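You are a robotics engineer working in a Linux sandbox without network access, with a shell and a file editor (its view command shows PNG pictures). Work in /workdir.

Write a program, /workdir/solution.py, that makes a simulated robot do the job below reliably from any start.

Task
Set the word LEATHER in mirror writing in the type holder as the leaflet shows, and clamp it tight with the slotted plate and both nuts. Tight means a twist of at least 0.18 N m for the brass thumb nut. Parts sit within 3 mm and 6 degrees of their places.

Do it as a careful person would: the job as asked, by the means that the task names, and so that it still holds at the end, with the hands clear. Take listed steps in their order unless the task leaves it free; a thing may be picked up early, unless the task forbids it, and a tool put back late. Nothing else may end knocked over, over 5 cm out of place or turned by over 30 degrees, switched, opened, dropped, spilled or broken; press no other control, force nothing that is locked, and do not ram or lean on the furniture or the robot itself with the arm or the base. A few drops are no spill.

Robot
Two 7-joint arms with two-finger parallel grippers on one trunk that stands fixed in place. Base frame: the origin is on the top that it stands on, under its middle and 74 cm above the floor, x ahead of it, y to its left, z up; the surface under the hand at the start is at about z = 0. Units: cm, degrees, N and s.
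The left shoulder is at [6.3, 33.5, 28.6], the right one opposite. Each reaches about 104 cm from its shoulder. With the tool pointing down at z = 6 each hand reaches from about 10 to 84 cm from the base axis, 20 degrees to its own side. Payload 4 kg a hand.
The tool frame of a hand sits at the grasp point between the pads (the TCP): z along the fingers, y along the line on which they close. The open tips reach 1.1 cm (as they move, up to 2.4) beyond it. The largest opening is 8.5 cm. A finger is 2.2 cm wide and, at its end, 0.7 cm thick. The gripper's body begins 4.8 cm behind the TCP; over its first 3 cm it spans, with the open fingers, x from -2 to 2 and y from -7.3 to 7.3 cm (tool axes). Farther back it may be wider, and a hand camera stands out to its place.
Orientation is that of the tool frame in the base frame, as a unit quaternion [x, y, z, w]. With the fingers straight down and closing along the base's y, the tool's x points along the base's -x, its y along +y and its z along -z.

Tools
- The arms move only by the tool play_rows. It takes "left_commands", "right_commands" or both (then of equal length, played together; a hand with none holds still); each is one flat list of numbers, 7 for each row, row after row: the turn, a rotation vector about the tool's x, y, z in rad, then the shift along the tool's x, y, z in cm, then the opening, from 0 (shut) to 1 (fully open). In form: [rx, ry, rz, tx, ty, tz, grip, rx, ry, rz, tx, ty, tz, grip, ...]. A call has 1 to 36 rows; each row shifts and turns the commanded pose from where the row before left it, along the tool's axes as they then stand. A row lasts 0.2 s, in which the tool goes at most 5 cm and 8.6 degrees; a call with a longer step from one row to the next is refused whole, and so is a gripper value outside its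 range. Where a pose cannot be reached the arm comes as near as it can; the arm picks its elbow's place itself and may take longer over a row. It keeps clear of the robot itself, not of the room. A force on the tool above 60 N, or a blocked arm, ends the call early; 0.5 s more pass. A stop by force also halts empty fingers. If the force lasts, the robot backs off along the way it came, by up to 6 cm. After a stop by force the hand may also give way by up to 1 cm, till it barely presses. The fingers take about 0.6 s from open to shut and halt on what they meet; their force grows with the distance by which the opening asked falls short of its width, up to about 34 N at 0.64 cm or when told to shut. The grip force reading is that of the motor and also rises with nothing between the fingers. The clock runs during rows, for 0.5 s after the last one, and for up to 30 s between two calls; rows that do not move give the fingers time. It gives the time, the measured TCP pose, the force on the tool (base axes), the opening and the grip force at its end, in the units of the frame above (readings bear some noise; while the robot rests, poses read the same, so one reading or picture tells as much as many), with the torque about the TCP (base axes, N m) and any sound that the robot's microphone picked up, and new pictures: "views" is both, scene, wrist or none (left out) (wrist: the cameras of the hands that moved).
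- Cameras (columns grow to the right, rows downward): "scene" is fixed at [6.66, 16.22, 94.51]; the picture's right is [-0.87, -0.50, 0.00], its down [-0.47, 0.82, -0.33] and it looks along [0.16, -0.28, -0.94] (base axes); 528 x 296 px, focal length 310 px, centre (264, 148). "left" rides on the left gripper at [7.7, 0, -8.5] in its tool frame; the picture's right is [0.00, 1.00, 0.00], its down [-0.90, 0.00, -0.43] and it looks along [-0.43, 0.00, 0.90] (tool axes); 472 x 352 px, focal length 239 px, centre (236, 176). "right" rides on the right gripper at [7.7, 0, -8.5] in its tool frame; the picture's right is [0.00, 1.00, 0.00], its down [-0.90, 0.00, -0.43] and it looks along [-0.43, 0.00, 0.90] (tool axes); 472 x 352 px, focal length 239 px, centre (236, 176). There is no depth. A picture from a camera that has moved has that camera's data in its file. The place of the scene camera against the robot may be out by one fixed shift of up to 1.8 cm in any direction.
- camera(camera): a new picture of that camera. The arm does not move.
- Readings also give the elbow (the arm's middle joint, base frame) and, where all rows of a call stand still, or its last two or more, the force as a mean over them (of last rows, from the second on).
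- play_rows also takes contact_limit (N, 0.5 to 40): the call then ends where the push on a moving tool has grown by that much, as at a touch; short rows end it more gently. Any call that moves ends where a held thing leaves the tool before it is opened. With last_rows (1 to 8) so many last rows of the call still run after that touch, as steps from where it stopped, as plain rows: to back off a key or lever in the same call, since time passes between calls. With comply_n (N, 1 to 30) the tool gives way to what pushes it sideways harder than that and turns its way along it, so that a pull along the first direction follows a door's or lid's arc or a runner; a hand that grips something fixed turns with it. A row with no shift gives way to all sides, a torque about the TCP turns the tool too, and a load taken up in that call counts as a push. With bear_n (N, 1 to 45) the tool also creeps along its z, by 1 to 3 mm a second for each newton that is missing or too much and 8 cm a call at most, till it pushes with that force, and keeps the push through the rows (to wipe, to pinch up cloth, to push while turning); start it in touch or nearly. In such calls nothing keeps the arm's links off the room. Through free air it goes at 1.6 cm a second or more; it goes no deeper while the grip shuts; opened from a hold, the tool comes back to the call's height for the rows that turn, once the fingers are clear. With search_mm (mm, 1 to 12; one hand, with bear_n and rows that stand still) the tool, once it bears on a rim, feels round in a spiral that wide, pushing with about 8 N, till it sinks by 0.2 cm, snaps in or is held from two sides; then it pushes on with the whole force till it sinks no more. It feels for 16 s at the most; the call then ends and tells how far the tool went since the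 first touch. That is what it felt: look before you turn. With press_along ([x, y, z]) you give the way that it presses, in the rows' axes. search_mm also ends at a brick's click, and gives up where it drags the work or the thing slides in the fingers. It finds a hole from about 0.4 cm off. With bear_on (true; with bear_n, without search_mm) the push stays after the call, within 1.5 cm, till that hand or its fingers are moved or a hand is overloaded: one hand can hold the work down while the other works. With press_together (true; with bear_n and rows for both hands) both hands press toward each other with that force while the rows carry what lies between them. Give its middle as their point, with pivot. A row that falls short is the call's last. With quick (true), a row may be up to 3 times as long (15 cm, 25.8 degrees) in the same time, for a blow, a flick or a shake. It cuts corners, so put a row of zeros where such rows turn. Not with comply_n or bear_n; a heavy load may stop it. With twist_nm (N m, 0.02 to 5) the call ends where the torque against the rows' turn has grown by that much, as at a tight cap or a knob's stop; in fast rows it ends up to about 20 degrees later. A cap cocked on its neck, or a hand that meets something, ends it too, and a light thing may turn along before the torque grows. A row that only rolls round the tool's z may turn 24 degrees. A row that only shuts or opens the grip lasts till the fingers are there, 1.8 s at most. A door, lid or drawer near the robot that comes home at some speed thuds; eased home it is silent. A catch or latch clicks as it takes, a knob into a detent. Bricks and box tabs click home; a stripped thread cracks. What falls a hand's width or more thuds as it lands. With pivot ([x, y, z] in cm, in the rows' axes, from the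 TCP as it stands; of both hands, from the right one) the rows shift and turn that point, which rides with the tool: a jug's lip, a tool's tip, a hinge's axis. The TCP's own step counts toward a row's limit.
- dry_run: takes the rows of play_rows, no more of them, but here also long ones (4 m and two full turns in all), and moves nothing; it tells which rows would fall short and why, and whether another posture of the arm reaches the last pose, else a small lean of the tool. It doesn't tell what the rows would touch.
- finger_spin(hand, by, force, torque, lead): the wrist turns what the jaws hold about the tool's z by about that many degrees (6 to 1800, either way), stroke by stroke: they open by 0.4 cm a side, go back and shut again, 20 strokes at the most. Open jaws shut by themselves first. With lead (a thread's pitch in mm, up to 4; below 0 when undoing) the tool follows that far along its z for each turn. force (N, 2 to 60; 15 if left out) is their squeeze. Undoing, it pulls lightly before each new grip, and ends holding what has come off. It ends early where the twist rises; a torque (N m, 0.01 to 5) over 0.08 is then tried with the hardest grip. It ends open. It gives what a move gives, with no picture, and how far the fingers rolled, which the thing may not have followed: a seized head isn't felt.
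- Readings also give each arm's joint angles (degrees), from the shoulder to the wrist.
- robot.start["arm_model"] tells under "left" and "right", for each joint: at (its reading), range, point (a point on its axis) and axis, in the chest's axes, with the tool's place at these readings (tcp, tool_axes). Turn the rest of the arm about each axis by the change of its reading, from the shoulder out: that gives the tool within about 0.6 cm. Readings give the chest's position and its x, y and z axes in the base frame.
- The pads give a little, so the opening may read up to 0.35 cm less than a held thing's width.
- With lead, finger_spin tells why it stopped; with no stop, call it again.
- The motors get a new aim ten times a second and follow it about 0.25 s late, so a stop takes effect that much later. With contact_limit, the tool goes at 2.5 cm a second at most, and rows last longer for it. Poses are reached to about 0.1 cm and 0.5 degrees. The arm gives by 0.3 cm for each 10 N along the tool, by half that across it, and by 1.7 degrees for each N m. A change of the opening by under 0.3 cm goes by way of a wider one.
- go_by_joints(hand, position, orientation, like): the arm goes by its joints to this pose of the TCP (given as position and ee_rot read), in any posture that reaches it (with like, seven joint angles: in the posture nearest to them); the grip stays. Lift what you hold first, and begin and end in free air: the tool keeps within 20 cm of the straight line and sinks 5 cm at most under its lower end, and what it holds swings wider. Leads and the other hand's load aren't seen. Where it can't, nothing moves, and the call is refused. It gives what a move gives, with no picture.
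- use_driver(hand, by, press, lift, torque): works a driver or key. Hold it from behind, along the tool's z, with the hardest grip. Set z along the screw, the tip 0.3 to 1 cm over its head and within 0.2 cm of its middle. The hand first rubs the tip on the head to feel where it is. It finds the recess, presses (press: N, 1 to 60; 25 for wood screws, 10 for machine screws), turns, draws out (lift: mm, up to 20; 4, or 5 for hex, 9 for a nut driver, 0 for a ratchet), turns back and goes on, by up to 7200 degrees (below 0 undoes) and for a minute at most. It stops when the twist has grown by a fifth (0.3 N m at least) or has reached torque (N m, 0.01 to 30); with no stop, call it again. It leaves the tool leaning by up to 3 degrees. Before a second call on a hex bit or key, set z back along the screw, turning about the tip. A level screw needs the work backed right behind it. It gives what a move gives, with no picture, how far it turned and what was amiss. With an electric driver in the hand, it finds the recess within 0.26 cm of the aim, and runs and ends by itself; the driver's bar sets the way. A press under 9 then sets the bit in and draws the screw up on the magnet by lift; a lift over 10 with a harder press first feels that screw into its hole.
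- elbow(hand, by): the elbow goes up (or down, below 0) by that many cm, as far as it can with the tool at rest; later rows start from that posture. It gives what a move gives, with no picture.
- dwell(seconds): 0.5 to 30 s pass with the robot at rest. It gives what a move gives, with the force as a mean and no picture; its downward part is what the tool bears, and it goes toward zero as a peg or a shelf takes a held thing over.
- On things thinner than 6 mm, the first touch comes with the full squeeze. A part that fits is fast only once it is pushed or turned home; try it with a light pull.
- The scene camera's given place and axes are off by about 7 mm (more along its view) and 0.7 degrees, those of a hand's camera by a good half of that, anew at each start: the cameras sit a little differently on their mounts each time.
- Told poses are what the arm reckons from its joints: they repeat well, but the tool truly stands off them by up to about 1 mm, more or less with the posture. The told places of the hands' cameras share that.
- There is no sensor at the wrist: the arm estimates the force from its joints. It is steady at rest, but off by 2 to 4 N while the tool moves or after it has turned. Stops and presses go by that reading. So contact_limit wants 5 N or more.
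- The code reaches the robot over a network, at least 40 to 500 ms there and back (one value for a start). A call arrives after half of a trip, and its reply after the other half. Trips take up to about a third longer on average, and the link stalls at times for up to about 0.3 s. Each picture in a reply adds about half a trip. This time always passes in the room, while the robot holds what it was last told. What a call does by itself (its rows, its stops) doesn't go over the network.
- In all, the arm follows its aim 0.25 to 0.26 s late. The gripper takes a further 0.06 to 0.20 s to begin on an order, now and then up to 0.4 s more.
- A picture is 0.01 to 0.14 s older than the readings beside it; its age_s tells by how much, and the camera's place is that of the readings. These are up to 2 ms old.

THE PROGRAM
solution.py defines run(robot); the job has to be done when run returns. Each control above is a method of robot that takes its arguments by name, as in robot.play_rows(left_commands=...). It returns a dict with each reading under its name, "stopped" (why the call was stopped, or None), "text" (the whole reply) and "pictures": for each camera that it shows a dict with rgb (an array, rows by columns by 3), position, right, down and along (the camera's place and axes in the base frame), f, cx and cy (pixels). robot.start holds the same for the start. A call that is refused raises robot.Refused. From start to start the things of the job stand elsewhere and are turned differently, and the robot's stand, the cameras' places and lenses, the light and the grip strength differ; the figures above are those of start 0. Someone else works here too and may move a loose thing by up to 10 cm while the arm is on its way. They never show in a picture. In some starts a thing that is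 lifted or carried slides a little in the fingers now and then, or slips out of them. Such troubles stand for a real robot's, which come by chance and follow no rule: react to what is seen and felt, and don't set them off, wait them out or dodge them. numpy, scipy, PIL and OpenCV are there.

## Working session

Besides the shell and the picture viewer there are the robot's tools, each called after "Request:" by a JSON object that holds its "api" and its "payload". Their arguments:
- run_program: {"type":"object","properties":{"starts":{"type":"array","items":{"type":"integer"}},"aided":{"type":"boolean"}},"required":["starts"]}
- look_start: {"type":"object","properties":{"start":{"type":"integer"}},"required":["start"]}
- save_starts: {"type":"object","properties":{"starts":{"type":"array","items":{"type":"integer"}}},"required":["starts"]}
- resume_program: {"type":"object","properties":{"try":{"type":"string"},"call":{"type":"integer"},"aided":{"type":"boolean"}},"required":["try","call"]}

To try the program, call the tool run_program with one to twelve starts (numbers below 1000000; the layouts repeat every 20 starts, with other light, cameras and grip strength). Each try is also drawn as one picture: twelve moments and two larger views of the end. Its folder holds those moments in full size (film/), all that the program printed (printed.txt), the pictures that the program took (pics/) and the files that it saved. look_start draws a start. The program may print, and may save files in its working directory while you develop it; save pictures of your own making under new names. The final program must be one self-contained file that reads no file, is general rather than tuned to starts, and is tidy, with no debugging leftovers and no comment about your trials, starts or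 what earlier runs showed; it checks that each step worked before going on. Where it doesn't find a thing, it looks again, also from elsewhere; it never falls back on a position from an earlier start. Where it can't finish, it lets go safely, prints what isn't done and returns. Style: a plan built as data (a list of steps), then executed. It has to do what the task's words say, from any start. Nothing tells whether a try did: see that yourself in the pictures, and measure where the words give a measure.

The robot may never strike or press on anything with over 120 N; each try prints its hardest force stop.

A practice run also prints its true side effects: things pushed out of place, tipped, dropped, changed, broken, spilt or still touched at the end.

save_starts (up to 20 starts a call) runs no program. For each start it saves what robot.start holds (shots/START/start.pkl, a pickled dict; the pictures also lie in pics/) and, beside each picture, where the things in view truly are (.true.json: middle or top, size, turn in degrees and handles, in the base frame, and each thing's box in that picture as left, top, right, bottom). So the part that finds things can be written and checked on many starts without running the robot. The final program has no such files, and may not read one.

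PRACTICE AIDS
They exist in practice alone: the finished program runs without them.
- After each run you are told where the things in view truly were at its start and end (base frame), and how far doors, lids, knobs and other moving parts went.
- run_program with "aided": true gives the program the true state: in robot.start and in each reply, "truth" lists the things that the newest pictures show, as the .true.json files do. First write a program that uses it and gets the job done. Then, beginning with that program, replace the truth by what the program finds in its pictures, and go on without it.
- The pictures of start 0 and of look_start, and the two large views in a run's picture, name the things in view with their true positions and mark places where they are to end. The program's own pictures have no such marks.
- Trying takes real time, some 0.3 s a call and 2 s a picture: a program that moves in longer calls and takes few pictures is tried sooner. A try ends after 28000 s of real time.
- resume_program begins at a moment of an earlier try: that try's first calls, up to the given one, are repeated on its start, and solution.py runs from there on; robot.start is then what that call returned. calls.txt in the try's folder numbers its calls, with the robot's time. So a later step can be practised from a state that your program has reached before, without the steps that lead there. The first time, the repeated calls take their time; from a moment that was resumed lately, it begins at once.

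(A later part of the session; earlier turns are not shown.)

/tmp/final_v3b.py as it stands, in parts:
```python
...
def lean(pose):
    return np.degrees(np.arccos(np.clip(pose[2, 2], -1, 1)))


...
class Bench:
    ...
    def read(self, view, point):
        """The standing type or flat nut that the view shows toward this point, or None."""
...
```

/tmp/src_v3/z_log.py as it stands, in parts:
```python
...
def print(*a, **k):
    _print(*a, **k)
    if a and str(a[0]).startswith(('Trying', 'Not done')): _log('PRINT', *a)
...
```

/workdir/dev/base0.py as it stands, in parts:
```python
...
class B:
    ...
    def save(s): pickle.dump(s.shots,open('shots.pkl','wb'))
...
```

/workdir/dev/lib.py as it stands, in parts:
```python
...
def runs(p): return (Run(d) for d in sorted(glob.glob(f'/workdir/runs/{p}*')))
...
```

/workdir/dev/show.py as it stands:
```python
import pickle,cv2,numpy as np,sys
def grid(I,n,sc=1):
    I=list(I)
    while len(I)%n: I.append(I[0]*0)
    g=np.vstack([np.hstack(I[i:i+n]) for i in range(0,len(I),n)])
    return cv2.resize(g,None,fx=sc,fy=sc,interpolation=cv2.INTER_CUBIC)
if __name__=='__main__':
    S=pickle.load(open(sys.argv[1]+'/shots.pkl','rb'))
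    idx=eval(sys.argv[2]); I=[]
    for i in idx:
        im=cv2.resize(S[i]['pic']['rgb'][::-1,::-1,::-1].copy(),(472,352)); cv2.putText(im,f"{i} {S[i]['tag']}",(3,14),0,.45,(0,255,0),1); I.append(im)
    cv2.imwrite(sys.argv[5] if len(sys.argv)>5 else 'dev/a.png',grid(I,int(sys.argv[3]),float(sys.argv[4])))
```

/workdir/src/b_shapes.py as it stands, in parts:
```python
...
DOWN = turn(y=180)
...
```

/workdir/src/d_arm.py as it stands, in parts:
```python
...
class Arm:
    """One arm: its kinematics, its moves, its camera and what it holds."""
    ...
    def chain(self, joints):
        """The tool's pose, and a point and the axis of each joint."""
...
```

View /workdir/runs/025_start257/film.png

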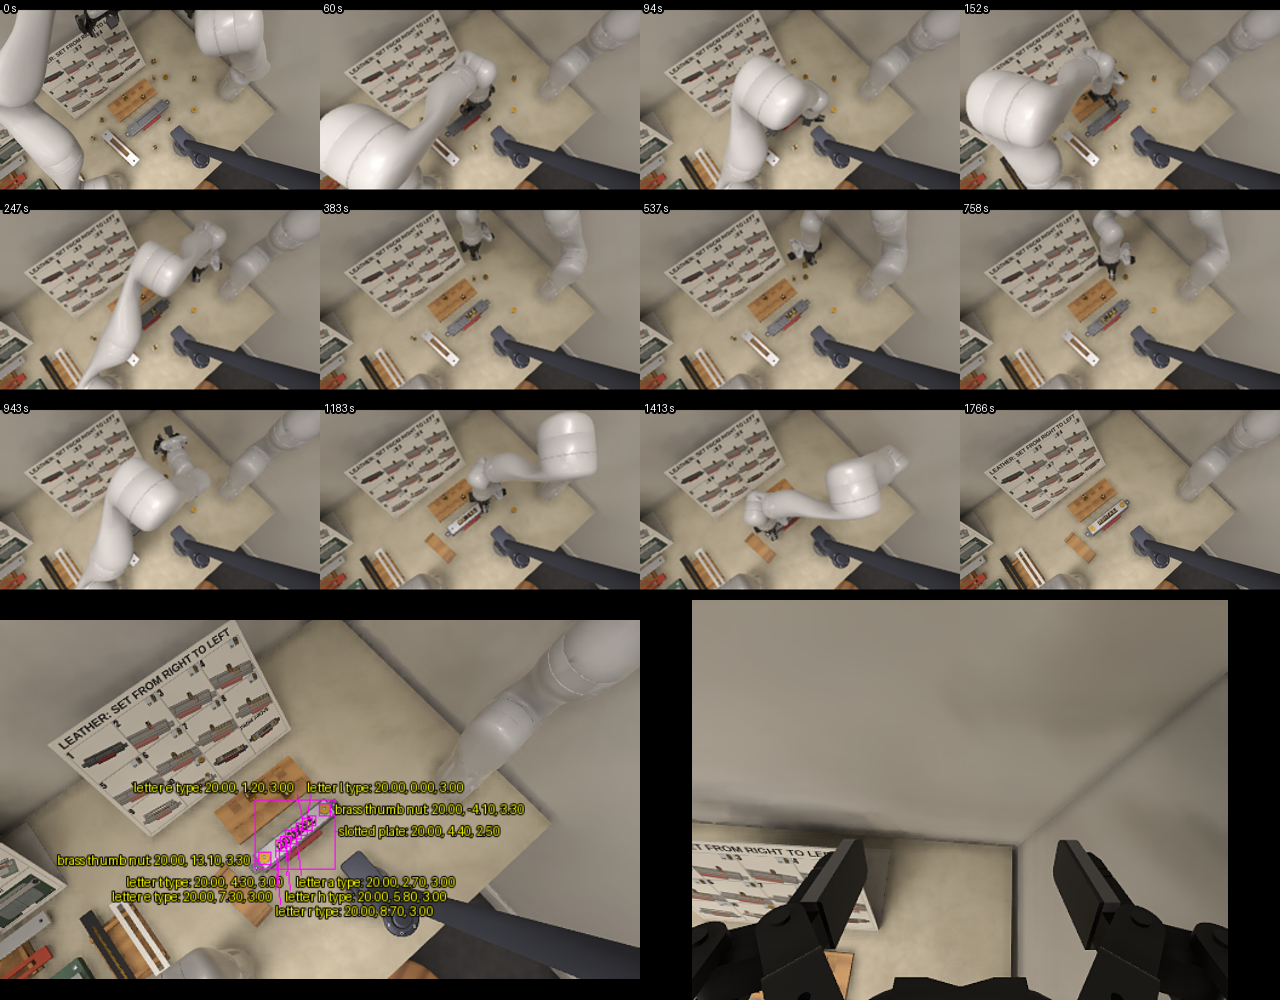

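```bash
cd /workdir/dev; cat > swings.py <<'EOF'
from lib import *
rows=[]
for p in sys.argv[1:]:
  for r in runs(p):
    class R: start=r.start
    A={h:Arm(R,h) for h in('left','right')}; prev=r.start
    for i,(n,k,rep) in enumerate(r.calls):
        if n=='go_by_joints':
            h=k['hand']; a=A[h]; q0=np.array(prev[h+'_joint angles']); q1=np.array(k['like'])
            T=np.array([a.chain(q)[0] for q in np.linspace(q0,q1,25)]); P=T[:,:3,3]; d=P[-1]-P[0]; u=np.clip((P-P[0])@d/(d@d+1e-9),0,1)
            dev=norm(P-P[0]-u[:,None]*d,axis=1).max(); sink=min(P[0,2],P[-1,2])-P[:,2].min(); ref=isinstance(rep,str)
            tilt=max(lean(t@DOWN) for t in T)-max(lean(T[0]@DOWN),lean(T[-1]@DOWN))
            rows.append((int(r.name),i,h=='left',dev,sink,tilt,abs(q1-q0).max(),-1 if ref else abs(np.array(rep[h+'_joint angles'])-q1).max(),-1 if ref else rep['time']-prev['time'],prev[h+'_grip_width']))
        if isinstance(rep,dict): prev=rep
rows=np.array(rows); np.save('/tmp/swings.npy',rows)
print(len(rows),'start call left dev sink tilt span miss time width')
odd=(rows[:,3]>14)|(rows[:,4]>3)|(rows[:,7]<0)|(rows[:,7]>12)
for x in rows[odd&(rows[:,1]>1)]: print(x.round(1).tolist())
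print('first two:',rows[rows[:,1]<2].max(0).round(1))
EOF
python swings.py 015 016 025 | cut -c1-120 > /tmp/sw.txt; wc -l /tmp/sw.txt; head -1 /tmp/sw.txt; tail -1 /tmp/sw.txt; python - <<'EOF'
import numpy as np
np.set_printoptions(precision=1,suppress=True,linewidth=200,threshold=10000)
R=np.load('/tmp/swings.npy'); 
print('refused'); print(R[R[:,7]<0])
print('miss>15'); print(R[R[:,7]>15])
ok=(R[:,7]>=0)&(R[:,7]<=15); print('ok: dev',np.percentile(R[ok,3],(50,90,99,100)),'sink',np.percentile(R[ok,4],(50,90,99,100)),'miss',np.percentile(R[ok,7],(50,90,99,100)))
print(R[ok&((R[:,3]>18)|(R[:,4]>4))])
EOF
```

```text
124 /tmp/sw.txt
5161 start call left dev sink tilt span miss time width
first two: [267.    1.    1.   10.4   0.3   0.  158.1   4.6   9.    8.5]
refused
[[124.   49.    1.   13.1   1.3   0.  149.1  -1.   -1.    1.8]
 [124.   50.    1.   11.7   3.    0.  146.5  -1.   -1.    1.8]
 [124.   52.    1.   10.7   2.5   0.  140.5  -1.   -1.    1.8]
 [124.   55.    1.   17.4   3.6   0.  161.   -1.   -1.    1.8]
 [129.  148.    1.    1.8   1.5   0.  300.2  -1.   -1.    1.4]
 [129.  150.    1.    1.8   1.5   0.  298.9  -1.   -1.    1.4]
 [129.  152.    1.    1.8   1.6   0.  297.   -1.   -1.    1.4]
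 [129.  154.    1.    1.8   1.5   0.  294.9  -1.   -1.    1.4]
 [129.  156.    1.    1.8   1.6   0.  289.6  -1.   -1.    1.4]
 [129.  157.    1.    0.6   0.    0.  295.5  -1.   -1.    1.4]
 [129.  158.    1.    0.7   0.    0.  294.5  -1.   -1.    1.4]
 [129.  159.    1.    0.8   0.    0.  293.9  -1.   -1.    1.4]
 [129.  160.    1.    0.9   0.    0.  292.3  -1.   -1.    1.4]
 [129.  161.    1.    1.2   0.    0.  289.9  -1.   -1.    1.4]
 [131.   78.    1.    1.7   1.4   0.  200.6  -1.   -1.    1.8]
 [131.   80.    1.    1.7   1.4   0.  201.   -1.   -1.    1.8]
 [131.   82.    1.    1.6   1.4   0.  201.4  -1.   -1.    1.8]
 [131.   84.    1.    0.8   0.6   0.  212.6  -1.   -1.    1.8]
 [131.   86.    1.    0.8   0.6   0.  209.5  -1.   -1.    1.8]
 [137.  429.    0.   13.1   5.3   0.  112.   -1.   -1.    1.8]
 [137.  433.    0.    8.9   1.2   0.  142.7  -1.   -1.    1.8]
 [137.  434.    0.    8.6   1.5   0.  142.3  -1.   -1.    1.8]
 [137.  435.    0.    8.    2.3   0.  141.6  -1.   -1.    1.8]
 [137.  437.    0.    6.9   2.6   0.  139.7  -1.   -1.    1.8]
 [137.  442.    0.   12.9   0.    2.3 105.2  -1.   -1.    1.8]
 [158.  227.    0.    1.7   1.6   0.  209.2  -1.   -1.    1.3]
 [158.  229.    0.    1.7   1.6   0.  210.   -1.   -1.    1.3]
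 [158.  231.    0.    1.6   1.5   0.  212.2  -1.   -1.    1.3]
 [158.  233.    0.    1.6   1.4   0.  216.1  -1.   -1.    1.3]
 [158.  234.    0.    3.8   0.    0.  216.6  -1.   -1.    1.3]
 [158.  235.    0.    3.8   0.    0.  216.6  -1.   -1.    1.3]
 [158.  236.    0.    3.8   0.    0.  216.6  -1.   -1.    1.3]
 [158.  237.    0.    3.8   0.    0.  216.6  -1.   -1.    1.3]
 [158.  238.    0.    3.8   0.    0.  216.6  -1.   -1.    1.3]
 [244.  123.    1.    1.7   1.5   0.  193.4  -1.   -1.    1.9]
 [244.  125.    1.    1.6   1.4   0.  192.5  -1.   -1.    1.9]
 [244.  127.    1.    1.4   1.2   0.  190.5  -1.   -1.    1.9]
 [244.  129.    1.    0.5   0.4   0.  198.1  -1.   -1.    1.9]
 [244.  131.    1.    0.5   0.2   0.  189.4  -1.   -1.    1.9]
 [257.  248.    0.    3.8   3.5   0.  148.9  -1.   -1.    1.8]
 [257.  254.    0.    2.9   1.2   0.  156.6  -1.   -1.    1.8]
 [257.  255.    0.    3.    1.4   0.  155.1  -1.   -1.    1.8]]
miss>15
[[122.  255.    1.    0.3   0.    0.  114.   31.5   4.8   1.8]
 [123.  189.    1.    0.5   0.    0.   19.8  19.1   1.2   1.8]
 [129.  318.    1.    0.8   0.    1.5  72.9  22.6   4.1   8.5]
 [131.  191.    1.    0.3   0.    0.   96.9  41.6   3.7   1.8]
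 [137.  272.    0.    0.5   0.    0.  168.5  36.    7.3   1.8]
 [137.  441.    0.    2.6   1.4   0.   70.1  33.5   3.    1.8]
 [137.  444.    0.    0.8   0.3   0.   46.7  31.1   2.1   1.8]
 [138.  348.    0.    4.6   0.    4.1  91.5  19.4   5.1   8.5]
 [145.  172.    1.    0.3   0.3   0.7 133.8  25.    5.8   1.8]
 [145.  328.    1.    0.3   0.    0.   63.2  27.5   2.7   2.6]
 [154.  217.    1.    0.1   0.    0.   64.   16.3   3.2   1.8]
 [246.  313.    0.    1.    0.    0.   94.4  92.5   1.3   4. ]
 [252.   44.    0.    0.4   0.    0.  265.4 120.3   8.    1.8]
 [257.  250.    0.    3.7   3.4   0.  144.1 126.2   3.6   1.8]
 [257.  252.    0.    1.6   1.2   0.  164.3 142.    4.4   1.8]
 [257.  256.    0.    3.4   2.    0.  151.4  35.2   8.5   1.8]
 [257.  328.    0.    5.2   0.    0.   96.5  73.    2.5   1.8]
 [257.  404.    0.    1.7   1.4   3.2  69.8  46.8   2.3   1.8]]
ok: dev [ 0.4  2.5 13.9 17.7] sink [0.  0.  2.1 9.5] miss [ 1.4  2.8  4.5 14.6]
[[123.  247.    1.    5.2   5.1   0.   73.8   0.9   4.6   2.6]
 [129.  190.    1.    8.9   8.1   0.  104.5   1.1   7.6   1.4]
 [129.  197.    1.    6.6   4.8   0.  108.4   0.9   6.4   2.2]
 [131.   95.    1.    4.9   4.7   0.   75.5   2.4   4.6   2.6]
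 [137.  431.    0.   13.3   4.9   0.   99.5   0.2   6.6   1.8]
 [137.  451.    0.    7.9   4.8   0.  104.5   2.3   6.3   2.6]
 [244.  140.    1.    7.2   7.    0.   84.2   1.    5.7   2.7]
 [257.  516.    1.   14.7   9.5   0.  134.7   0.8   7.5   1.5]
 [267.  154.    1.   15.3   7.    0.  181.4   3.7  10.8   1.8]]
```

```bash
cd /workdir/dev; python - <<'EOF'
s=open('swings.py').read()
s=s.replace("prev[h+'_grip_width']))","prev[h+'_grip_width'],max(lean(T[0]@DOWN),lean(T[-1]@DOWN)),excess,prev[h+'_grasp_force'],0 if ref else bool(rep['stopped']),norm(d)))")
s=s.replace("            tilt=","            G=T[:,2,:3]; ang=lambda a,b: np.degrees(np.arccos(np.clip(a@b,-1,1))); excess=(ang(G,G[0])+ang(G,G[-1])-ang(G[0],G[-1])).max()\n            tilt=")
open('swings.py','w').write(s)
EOF
python swings.py 015 016 025 > /dev/null; python - <<'EOF'
import numpy as np
np.set_printoptions(precision=1,suppress=True,linewidth=200,threshold=10000)
R=np.load('/tmp/swings.npy'); print('start call left dev sink tiltx span miss time width tilt excess force stopped dist')
held=R[:,12]>8; tilted=R[:,10]>5
X=R[held&tilted]; print(X[np.argsort(X[:,11])][:,[0,1,3,4,6,7,8,10,11,13]])
V=R[~tilted&(R[:,7]>=0)&(R[:,13]==0)]; A=np.c_[np.ones(len(V)),V[:,6]]; c=np.linalg.lstsq(A,V[:,8],rcond=None)[0]; res=V[:,8]-A@c
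print('upright',len(V),'refused',(~tilted&(R[:,7]<0)).sum(),c*100,np.percentile(res,(1,50,99,100)),'max miss',V[:,7].max(),'dev',V[:,3].max(),'sink',V[:,4].max())
print(V[np.argsort(-V[:,7])[:6]])
EOF
```

```text
start call left dev sink tiltx span miss time width tilt excess force stopped dist
[[128.  514.    0.    0.    0.3   0.3   1.    6.4   0.    0. ]
 [128.  489.    0.5   0.   22.5   0.2   2.1   6.    0.    0. ]
 [257.  484.    0.3   0.   17.    0.4   1.6   9.    0.    0. ]
 [257.  485.    0.1   0.    9.9   0.9   1.2   8.5   0.    0. ]
 [138.  228.    0.9   0.   18.2   0.7   1.7  20.1   0.    0. ]
 [128.  643.    0.    0.    4.6   1.7   1.1   6.2   0.    0. ]
 [257.  483.    0.2   0.    7.7   1.3   1.2   9.2   0.    0. ]
 [258.  210.    0.5   0.   20.3   1.8   1.7  20.2   0.    0. ]
 [257.  486.    0.3   0.   14.1   1.7   1.5   8.1   0.    0. ]
 [158.  239.    2.2   0.   50.3   1.2   4.2  20.    0.    0. ]
 [154.   33.    0.2   0.   16.    0.5   1.7  20.    0.    0. ]
 [137.  402.    0.2   0.   22.9   2.5   2.4   7.    0.1   0. ]
 [137.  441.    2.6   1.4  70.1  33.5   3.   55.    0.1   1. ]
 [244.  130.    0.1   0.    9.6   0.2   1.5  35.4   0.1   0. ]
 [128.  385.    0.    0.    6.4   2.4   1.3   7.7   0.1   0. ]
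 [244.  132.    0.3   0.   14.8   0.2   1.7  35.5   0.1   0. ]
 [154.   32.    0.7   0.   20.    0.8   1.7  20.    0.1   0. ]
 [137.  444.    0.8   0.3  46.7  31.1   2.1  55.    0.2   1. ]
 [257.  251.    0.3   0.   36.9   0.7   2.6  31.8   0.2   0. ]
 [257.  515.    0.1   0.   12.6   1.1   1.4  63.3   0.3   0. ]
 [124.   56.    0.5   0.   16.9   6.1   1.6  55.    0.4   0. ]
 [129.  191.    1.6   0.   33.1   0.4   2.3  55.    0.4   0. ]
 [257.  253.    0.6   0.   38.3   1.3   2.7  31.8   0.5   0. ]
 [124.   48.    2.    1.6  48.    1.4   3.2  38.4   0.6   0. ]
 [123.  241.    0.6   0.4  21.8   2.2   2.1  55.    0.7   0. ]
 [267.  177.    0.5   0.   84.2   0.6   5.5   5.1   1.1   0. ]
 [156.  227.    0.3   0.   91.3   0.6   5.8   5.5   1.4   0. ]
 [123.  240.    2.4   0.   65.5   3.2   4.2  55.    1.6   0. ]
 [267.  153.    0.5   0.   22.9   0.7   2.3  32.6   1.6   0. ]
 [123.  239.    1.8   0.5  57.7   2.8   3.8  27.    1.9   0. ]
 [257.  516.   14.7   9.5 134.7   0.8   7.5  63.4   1.9   0. ]
 [128.  437.    1.7   0.   50.5   1.4   3.1   7.9   2.    0. ]
 [258.  209.    1.4   0.   61.5   1.3   3.5  19.9   2.6   0. ]
 [128.  384.    1.3   0.  146.2   3.6   8.    7.6   2.9   0. ]
 [137.  272.    0.5   0.  168.5  36.    7.3   5.5   3.1   1. ]
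 [267.  154.   15.3   7.  181.4   3.7  10.8  55.    4.5   0. ]
 [267.  176.    1.9   1.8  48.9   1.3   3.6   5.1   5.8   0. ]
 [128.  382.    0.1   0.1 160.1   1.5   9.    7.5   5.9   0. ]
 [124.   54.   11.8   0.5 132.9   5.3   7.5  55.    6.2   0. ]
 [156.  226.    2.4   2.   50.5   2.3   3.5   5.5   6.3   0. ]
 [129.  190.    8.9   8.1 104.5   1.1   7.6  55.    6.4   0. ]
 [137.  445.   11.2   0.  100.2   2.    8.4  55.   10.4   0. ]
 [137.  429.   13.1   5.3 112.   -1.   -1.   55.   11.2   0. ]
 [137.  431.   13.3   4.9  99.5   0.2   6.6  55.   11.5   0. ]
 [137.  271.    2.5   1.4 137.1   2.    7.9   5.3  11.9   0. ]
 [137.  442.   12.9   0.  105.2  -1.   -1.   55.   16.4   0. ]
 [137.  439.    6.    2.9 124.5   3.9   7.4  54.6  17.7   0. ]
 [124.   52.   10.7   2.5 140.5  -1.   -1.   55.   20.    0. ]
 [137.  437.    6.9   2.6 139.7  -1.   -1.   54.6  20.5   0. ]
 [257.  307.    4.7   2.1 140.7   0.8   9.   55.   21.2   0. ]
 [137.  435.    8.    2.3 141.6  -1.   -1.   54.6  21.7   0. ]
 [137.  434.    8.6   1.5 142.3  -1.   -1.   54.6  22.4   0. ]
 [137.  433.    8.9   1.2 142.7  -1.   -1.   54.6  22.7   0. ]
 [244.  134.    4.3   0.   69.6   1.6   4.4  55.1  23.3   0. ]
 [124.   50.   11.7   3.  146.5  -1.   -1.   55.   27.3   0. ]
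 [122.  306.    1.1   1.  148.6   0.6   9.9  55.   30.8   0. ]
 [257.  248.    3.8   3.5 148.9  -1.   -1.   55.   31.    0. ]
 [257.  250.    3.7   3.4 144.1 126.2   3.6  55.   31.    1. ]
 [257.  252.    1.6   1.2 164.3 142.    4.4  55.   31.1   1. ]
 [257.  254.    2.9   1.2 156.6  -1.   -1.   55.   31.2   0. ]
 [257.  255.    3.    1.4 155.1  -1.   -1.   55.   31.2   0. ]
 [257.  256.    3.4   2.  151.4  35.2   8.5  55.   31.4   1. ]
 [124.   49.   13.1   1.3 149.1  -1.   -1.   55.   31.9   0. ]
 [131.   78.    1.7   1.4 200.6  -1.   -1.   55.   34.7   0. ]
 [131.   82.    1.6   1.4 201.4  -1.   -1.   55.   34.7   0. ]
 [131.   80.    1.7   1.4 201.   -1.   -1.   55.   34.8   0. ]
 [131.   88.    0.7   0.6 204.3   0.6  11.6  55.   35.6   0. ]
 [131.   84.    0.8   0.6 212.6  -1.   -1.   55.   35.7   0. ]
 [131.   86.    0.8   0.6 209.5  -1.   -1.   55.   35.8   0. ]
 [244.  133.    0.7   0.  179.4   1.6   9.8  55.   36.8   0. ]
 [244.  131.    0.5   0.2 189.4  -1.   -1.   55.   38.2   0. ]
 [244.  127.    1.4   1.2 190.5  -1.   -1.   55.   38.8   0. ]
 [244.  123.    1.7   1.5 193.4  -1.   -1.   55.   38.9   0. ]
 [244.  125.    1.6   1.4 192.5  -1.   -1.   55.   38.9   0. ]
 [244.  129.    0.5   0.4 198.1  -1.   -1.   55.   39.3   0. ]
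 [158.  240.    2.5   0.  191.8   3.1  10.4  20.   45.3   0. ]
 [158.  227.    1.7   1.6 209.2  -1.   -1.   20.   50.6   0. ]
 [158.  229.    1.7   1.6 210.   -1.   -1.   20.   50.9   0. ]
 [158.  231.    1.6   1.5 212.2  -1.   -1.   20.   51.5   0. ]
 [158.  238.    3.8   0.  216.6  -1.   -1.   20.   52.2   0. ]
 [158.  234.    3.8   0.  216.6  -1.   -1.   20.   52.2   0. ]
 [158.  237.    3.8   0.  216.6  -1.   -1.   20.   52.2   0. ]
 [158.  235.    3.8   0.  216.6  -1.   -1.   20.   52.2   0. ]
 [158.  236.    3.8   0.  216.6  -1.   -1.   20.   52.2   0. ]
 [158.  233.    1.6   1.4 216.1  -1.   -1.   20.   52.4   0. ]
 [124.   55.   17.4   3.6 161.   -1.   -1.   55.   63.2   0. ]
 [129.  162.    1.6   0.  285.5   0.9  17.   30.5  98.9   0. ]
 [129.  161.    1.2   0.  289.9  -1.   -1.   30.5  99.3   0. ]
 [129.  160.    0.9   0.  292.3  -1.   -1.   30.5  99.6   0. ]
 [129.  159.    0.8   0.  293.9  -1.   -1.   30.5  99.7   0. ]
 [129.  158.    0.7   0.  294.5  -1.   -1.   30.5  99.8   0. ]
 [129.  157.    0.6   0.  295.5  -1.   -1.   30.5  99.9   0. ]
 [129.  156.    1.8   1.6 289.6  -1.   -1.   30.5 102.6   0. ]
 [129.  154.    1.8   1.5 294.9  -1.   -1.   30.4 103.6   0. ]
 [129.  152.    1.8   1.6 297.   -1.   -1.   30.5 104.2   0. ]
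 [129.  150.    1.8   1.5 298.9  -1.   -1.   30.5 104.5   0. ]
 [129.  148.    1.8   1.5 300.2  -1.   -1.   30.6 104.8   0. ]]
upright 4566 refused 0 [95.2  5. ] [-0.4 -0.1  1.4  4.8] max miss 22.603227330323534 dev 11.71417901346669 sink 3.888632591277098
[[129.  318.    1.    0.8   0.    1.5  72.9  22.6   4.1   8.5   0.1   3.1   0.1   0.   12. ]
 [246.  301.    1.    1.2   0.    2.1  50.1  14.6   3.    8.5   0.1   4.1   0.1   0.   13. ]
 [156.  247.    1.    1.    0.    2.8  51.8  12.    3.4   8.5   0.1   5.8   0.1   0.   12. ]
 [158.   12.    1.    0.6   0.    0.1  88.4   9.4   5.4   8.5   0.1   0.3   0.    0.   11.5]
 [133.  280.    1.    0.5   0.    1.4  25.6   9.2   2.    8.5   0.2   2.8   0.    0.   12. ]
 [258.   12.    1.    0.6   0.    0.1  87.9   8.7   5.5   8.5   0.1   0.3   0.1   0.   11.6]]
```

```bash
cd /workdir; ls; ls src dev runs | head -120; wc -l src/*.py
```

```text
dev
pics
runs
shots
solution.py
src
start0
dev:
a.png
b.png
base0.py
base1.py
build.sh
c.png
cal004.pkl
cal007.pkl
calib.py
calls.py
cams007.pkl
ends.py
exp1.py
fake.py
fallen.py
glyphs.pkl
hem.py
lay.py
leaf.py
lib.py
m0.png
m1.png
met.py
mont.py
nuts.py
pics.py
plates.py
resume.py
show.py
slides.py
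slips.py
spins.py
swings.py
t1.py
t10.py
t11.py
t12.py
t13.py
t14.py
t15.py
t16.py
t17.py
t18.py
t19.py
t2.py
t20.py
t21.py
t22.py
t23.py
t24.py
t25.py
t3.py
t30.py
t4.py
t5.py
t6.py
t7.py
t8.py
t9.py
texts.py

runs:
002_start1
003_start16
004_start16
005_start16
006_start0
006_start4
006_start7
007_start20
007_start21
007_start22
007_start24
007_start26
007_start27
007_start31
007_start32
007_start35
007_start37
007_start38
007_start39
008_start0
008_start1
008_start10
008_start9
009_start0
009_start1
009_start10
009_start9
010_start10
011_start10
012_start100
012_start101
012_start102
012_start104
012_start110
012_start112
014_start18
015_start122
015_start123
015_start124
015_start126
015_start127
015_start128
015_start129
015_start131
015_start132
015_start133
015_start137
015_start138
016_start140
016_start141
016_start145
016_start147
016_start148
016_start150
016_start154
016_start155
016_start156
  161 src/a_geometry.py
  148 src/b_shapes.py
  489 src/c_vision.py
  181 src/d_arm.py
  421 src/e_bench.py
  247 src/f_grasp.py
  325 src/g_job.py
   83 src/z_log.py
 2055 total
```

```bash
cd /workdir; cat src/d_arm.py
```

```text
# ----------------------------------------------------------------------------------- arms

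class Trouble(Exception):
    """A step went wrong in a way that another attempt may put right."""


class Slip(Trouble):
    """A held part moved in the fingers or fell out of them."""


class Arm:
    """One arm: its kinematics, its moves, its camera and what it holds."""

    def __init__(self, robot, hand):
        model, chest = robot.start["arm_model"][hand], np.array(robot.start["chest position"])
        self.robot, self.hand, self.reply = robot, hand, robot.start
        self.points, self.axes = model["point"] + chest, np.array(model["axis"])
        self.rest, self.limits = np.array(model["at"]), np.array(model["range"])
        self.tool = nudge(np.r_[model["tcp"] + chest, angles(np.transpose(model["tool_axes"]))])
        self.foot, self.side = self.points[0], np.sign(self.points[0][1])
        self.park = flat(52, 30 * self.side, 60, 180 - 4 * self.side) @ turn(y=45) @ DOWN
        self.parked = next(self.postures(self.park))
        self.parked_links = self.links(self.parked)
        self.aim, self.opening, self.load = self.measured(), WIDE_OPEN, None
        self.camera, self.holder = Camera(robot.start["pictures"][hand], self.aim), None
        self.lost = None

    def reading(self, name):
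        return np.array(self.reply[f"{self.hand}_{name}"], float)

    def measured(self):
        rotation = Rotation.from_quat(self.reading("ee_rot")).as_rotvec(degrees=True)
        return nudge(np.r_[self.reading("position"), rotation])

    @property
    def joints(self):
        return self.reading("joint angles")

    @property
    def width(self):
        return round(float(self.reading("grip_width")), 1)

    def bulk(self):
        """Points all over the hand and what it holds, in the tool's frame."""
        held = [surface(self.load.boxes(), 1.5)] if self.load else []
        return np.vstack([hand_points(self.width)] + held)

    def raised(self, pose, height):
        """The tool's pose, lifted if need be till nothing of its bulk is under this height."""
        return shift(z=max(height - put(pose, self.bulk())[:, 2].min(), 0)) @ pose

    def chain(self, joints):
        """The tool's pose, and a point and the axis of each joint."""
        pose, points, axes = np.eye(4), [], []
        for point, axis, angle in zip(self.points, self.axes, joints - self.rest):
            points.append(put(pose, point))
            axes.append(pose[:3, :3] @ axis)
            hinge = turn(*axis * angle)
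            hinge[:3, 3] = point - hinge[:3, :3] @ point
            pose = pose @ hinge
        return pose @ self.tool, np.array(points), np.array(axes)

    def links(self, joints):
        """Points along the middle of the arm, from the shoulder to the fingers."""
        tool, points, _ = self.chain(joints)
        ends = [points[1], points[3], points[5], tool[:3, 3]]
        return np.vstack([np.linspace(a, b, 10) for a, b in zip(ends, ends[1:])])

    def solve(self, pose, joints):
        """Joint angles for the pose, found from these with the third one kept, or None."""
        joints, free = np.array(joints, float), [0, 1, 3, 4, 5, 6]
        for _ in range(25):
            tool, points, axes = self.chain(joints)
            miss = np.r_[pose[:3, 3] - tool[:3, 3], angles(pose @ inv(tool)) / 2]
            if norm(miss) < 0.05:
                return wrap(joints)
            slopes = np.c_[np.radians(np.cross(axes, tool[:3, 3] - points)), axes / 2][free]
            step = np.linalg.solve(slopes @ slopes.T + np.eye(6) / 1e4, slopes @ miss)
            joints[free] += step * min(1, 30 / abs(step).max())
        return None

    def postures(self, pose):
        """Joint angles that reach the pose with ease: elbow up, then swung away from the mast."""
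        x, y, _ = put(pose, (0, 0, -31)) - self.foot
        bearing, sense = np.degrees(np.arctan2(y, x)), self.axes[0][2]
        roll = wrap(heading(pose) - bearing)
        joints = np.array([sense * bearing, 20, 0, 100, 0, 60, sense * roll])
        for swing in (0, -25, -50):
            joints = self.solve(pose, np.r_[joints[:2], swing, joints[3:]])
            if joints is None:
                return
            spare = np.minimum(joints - self.limits[:, 0], self.limits[:, 1] - joints)
            if spare.min() > 9 and joints[3] > 25 and abs(joints[5]) > 10:
                yield joints

    def call(self, name, **arguments):
        """Work a control. Gives why it stopped, if it did."""
        before = self.reading("position")
        self.reply = getattr(self.robot, name)(**arguments)
        stopped = self.reply["stopped"] or ""
        if stopped or name != "play_rows" or "bear_n" in arguments:
            self.aim = self.measured()
        if self.load and ("left the tool" in stopped or self.width < 0.6):
            x, y, _ = (before + self.reading("position")) / 2
            self.lost, self.load = Part(self.load.kind, flat(x, y)), None
            raise Slip(f"the {self.lost.kind} slipped out of the fingers")
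        return stopped

    def play(self, poses, **options):
        for first in range(0, len(poses), 36):
            rows = []
            for pose in poses[first:first + 36]:
                step, self.aim = inv(self.aim) @ pose, pose
                rows.append(np.r_[np.radians(angles(step)), step[:3, 3], self.opening / WIDE_OPEN])
            commands = {f"{self.hand}_commands": np.hstack(rows).tolist()}
            stopped = self.call("play_rows", **commands, **options)
            if stopped:
                return stopped
        return ""

    def glide(self, goal, pace=1.5, **options):
        """Go straight to a pose that is turned little. A short last row lands it closely."""
        way = inv(self.aim) @ goal
        way = np.r_[way[:3, 3], angles(way)]
        length = max(norm(way[:3]), norm(way[3:]) / 5, 0.01)
        shares = np.linspace(0, 1, int(length / pace) + 2)[1:]
        if min(length, pace) > 0.6:
            shares = np.r_[shares * (1 - 0.3 / length), 1]
        return self.play([self.aim @ nudge(way * share) for share in shares], **options)

    def feel(self, goal, pace=0.3, force=8):
        """Go slowly toward the pose. Gives whether a touch ended the move."""
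        return bool(self.glide(goal, pace, contact_limit=force))

    def move(self, goal):
        if norm((goal - self.aim)[:3, 3]) < 0.3:
            return
        if self.glide(goal) or norm((goal - self.measured())[:3, 3]) > 0.8:
            self.aim = self.measured()
            raise Trouble(f"the {self.hand} arm did not arrive")

    def rise(self, by):
        self.move(shift(z=by) @ self.aim)

    def swing(self, goal, joints):
        """Go by the joints, and come straight back if that does not reach the goal."""
        def go(pose, like):
            return self.call("go_by_joints", hand=self.hand, position=pose[:3, 3].tolist(),
                             orientation=Rotation.from_matrix(pose[:3, :3]).as_quat().tolist(),
                             like=like.tolist())

        start = self.aim, self.joints
        if go(goal, joints) or norm((goal - self.measured())[:3, 3]) > 0.4:
            with suppress(self.robot.Refused):
                go(*start)
            raise Trouble(f"the {self.hand} arm was held up on its way")
        self.aim = goal

    def grip(self, opening):
        if opening > 0:
            self.load = None
        if opening != self.opening:
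            self.opening = opening
            self.play([self.aim])

    def spin(self, by, torque):
        """Screw a nut down. Gives whether it took the torque."""
        self.load = None
        stopped = self.call("finger_spin", hand=self.hand, by=by, force=15, torque=torque, lead=1)
        self.opening = self.width
        self.grip(max(self.width, 3.6))
        return "rose to the torque" in stopped

    def look(self):
        self.play([self.aim], views="wrist")
        pictures = self.reply["pictures"] or self.robot.camera(camera=self.hand)["pictures"]
        view = View(pictures[self.hand], self.camera, self.width)
        self.aim = view.tool
        return view
```

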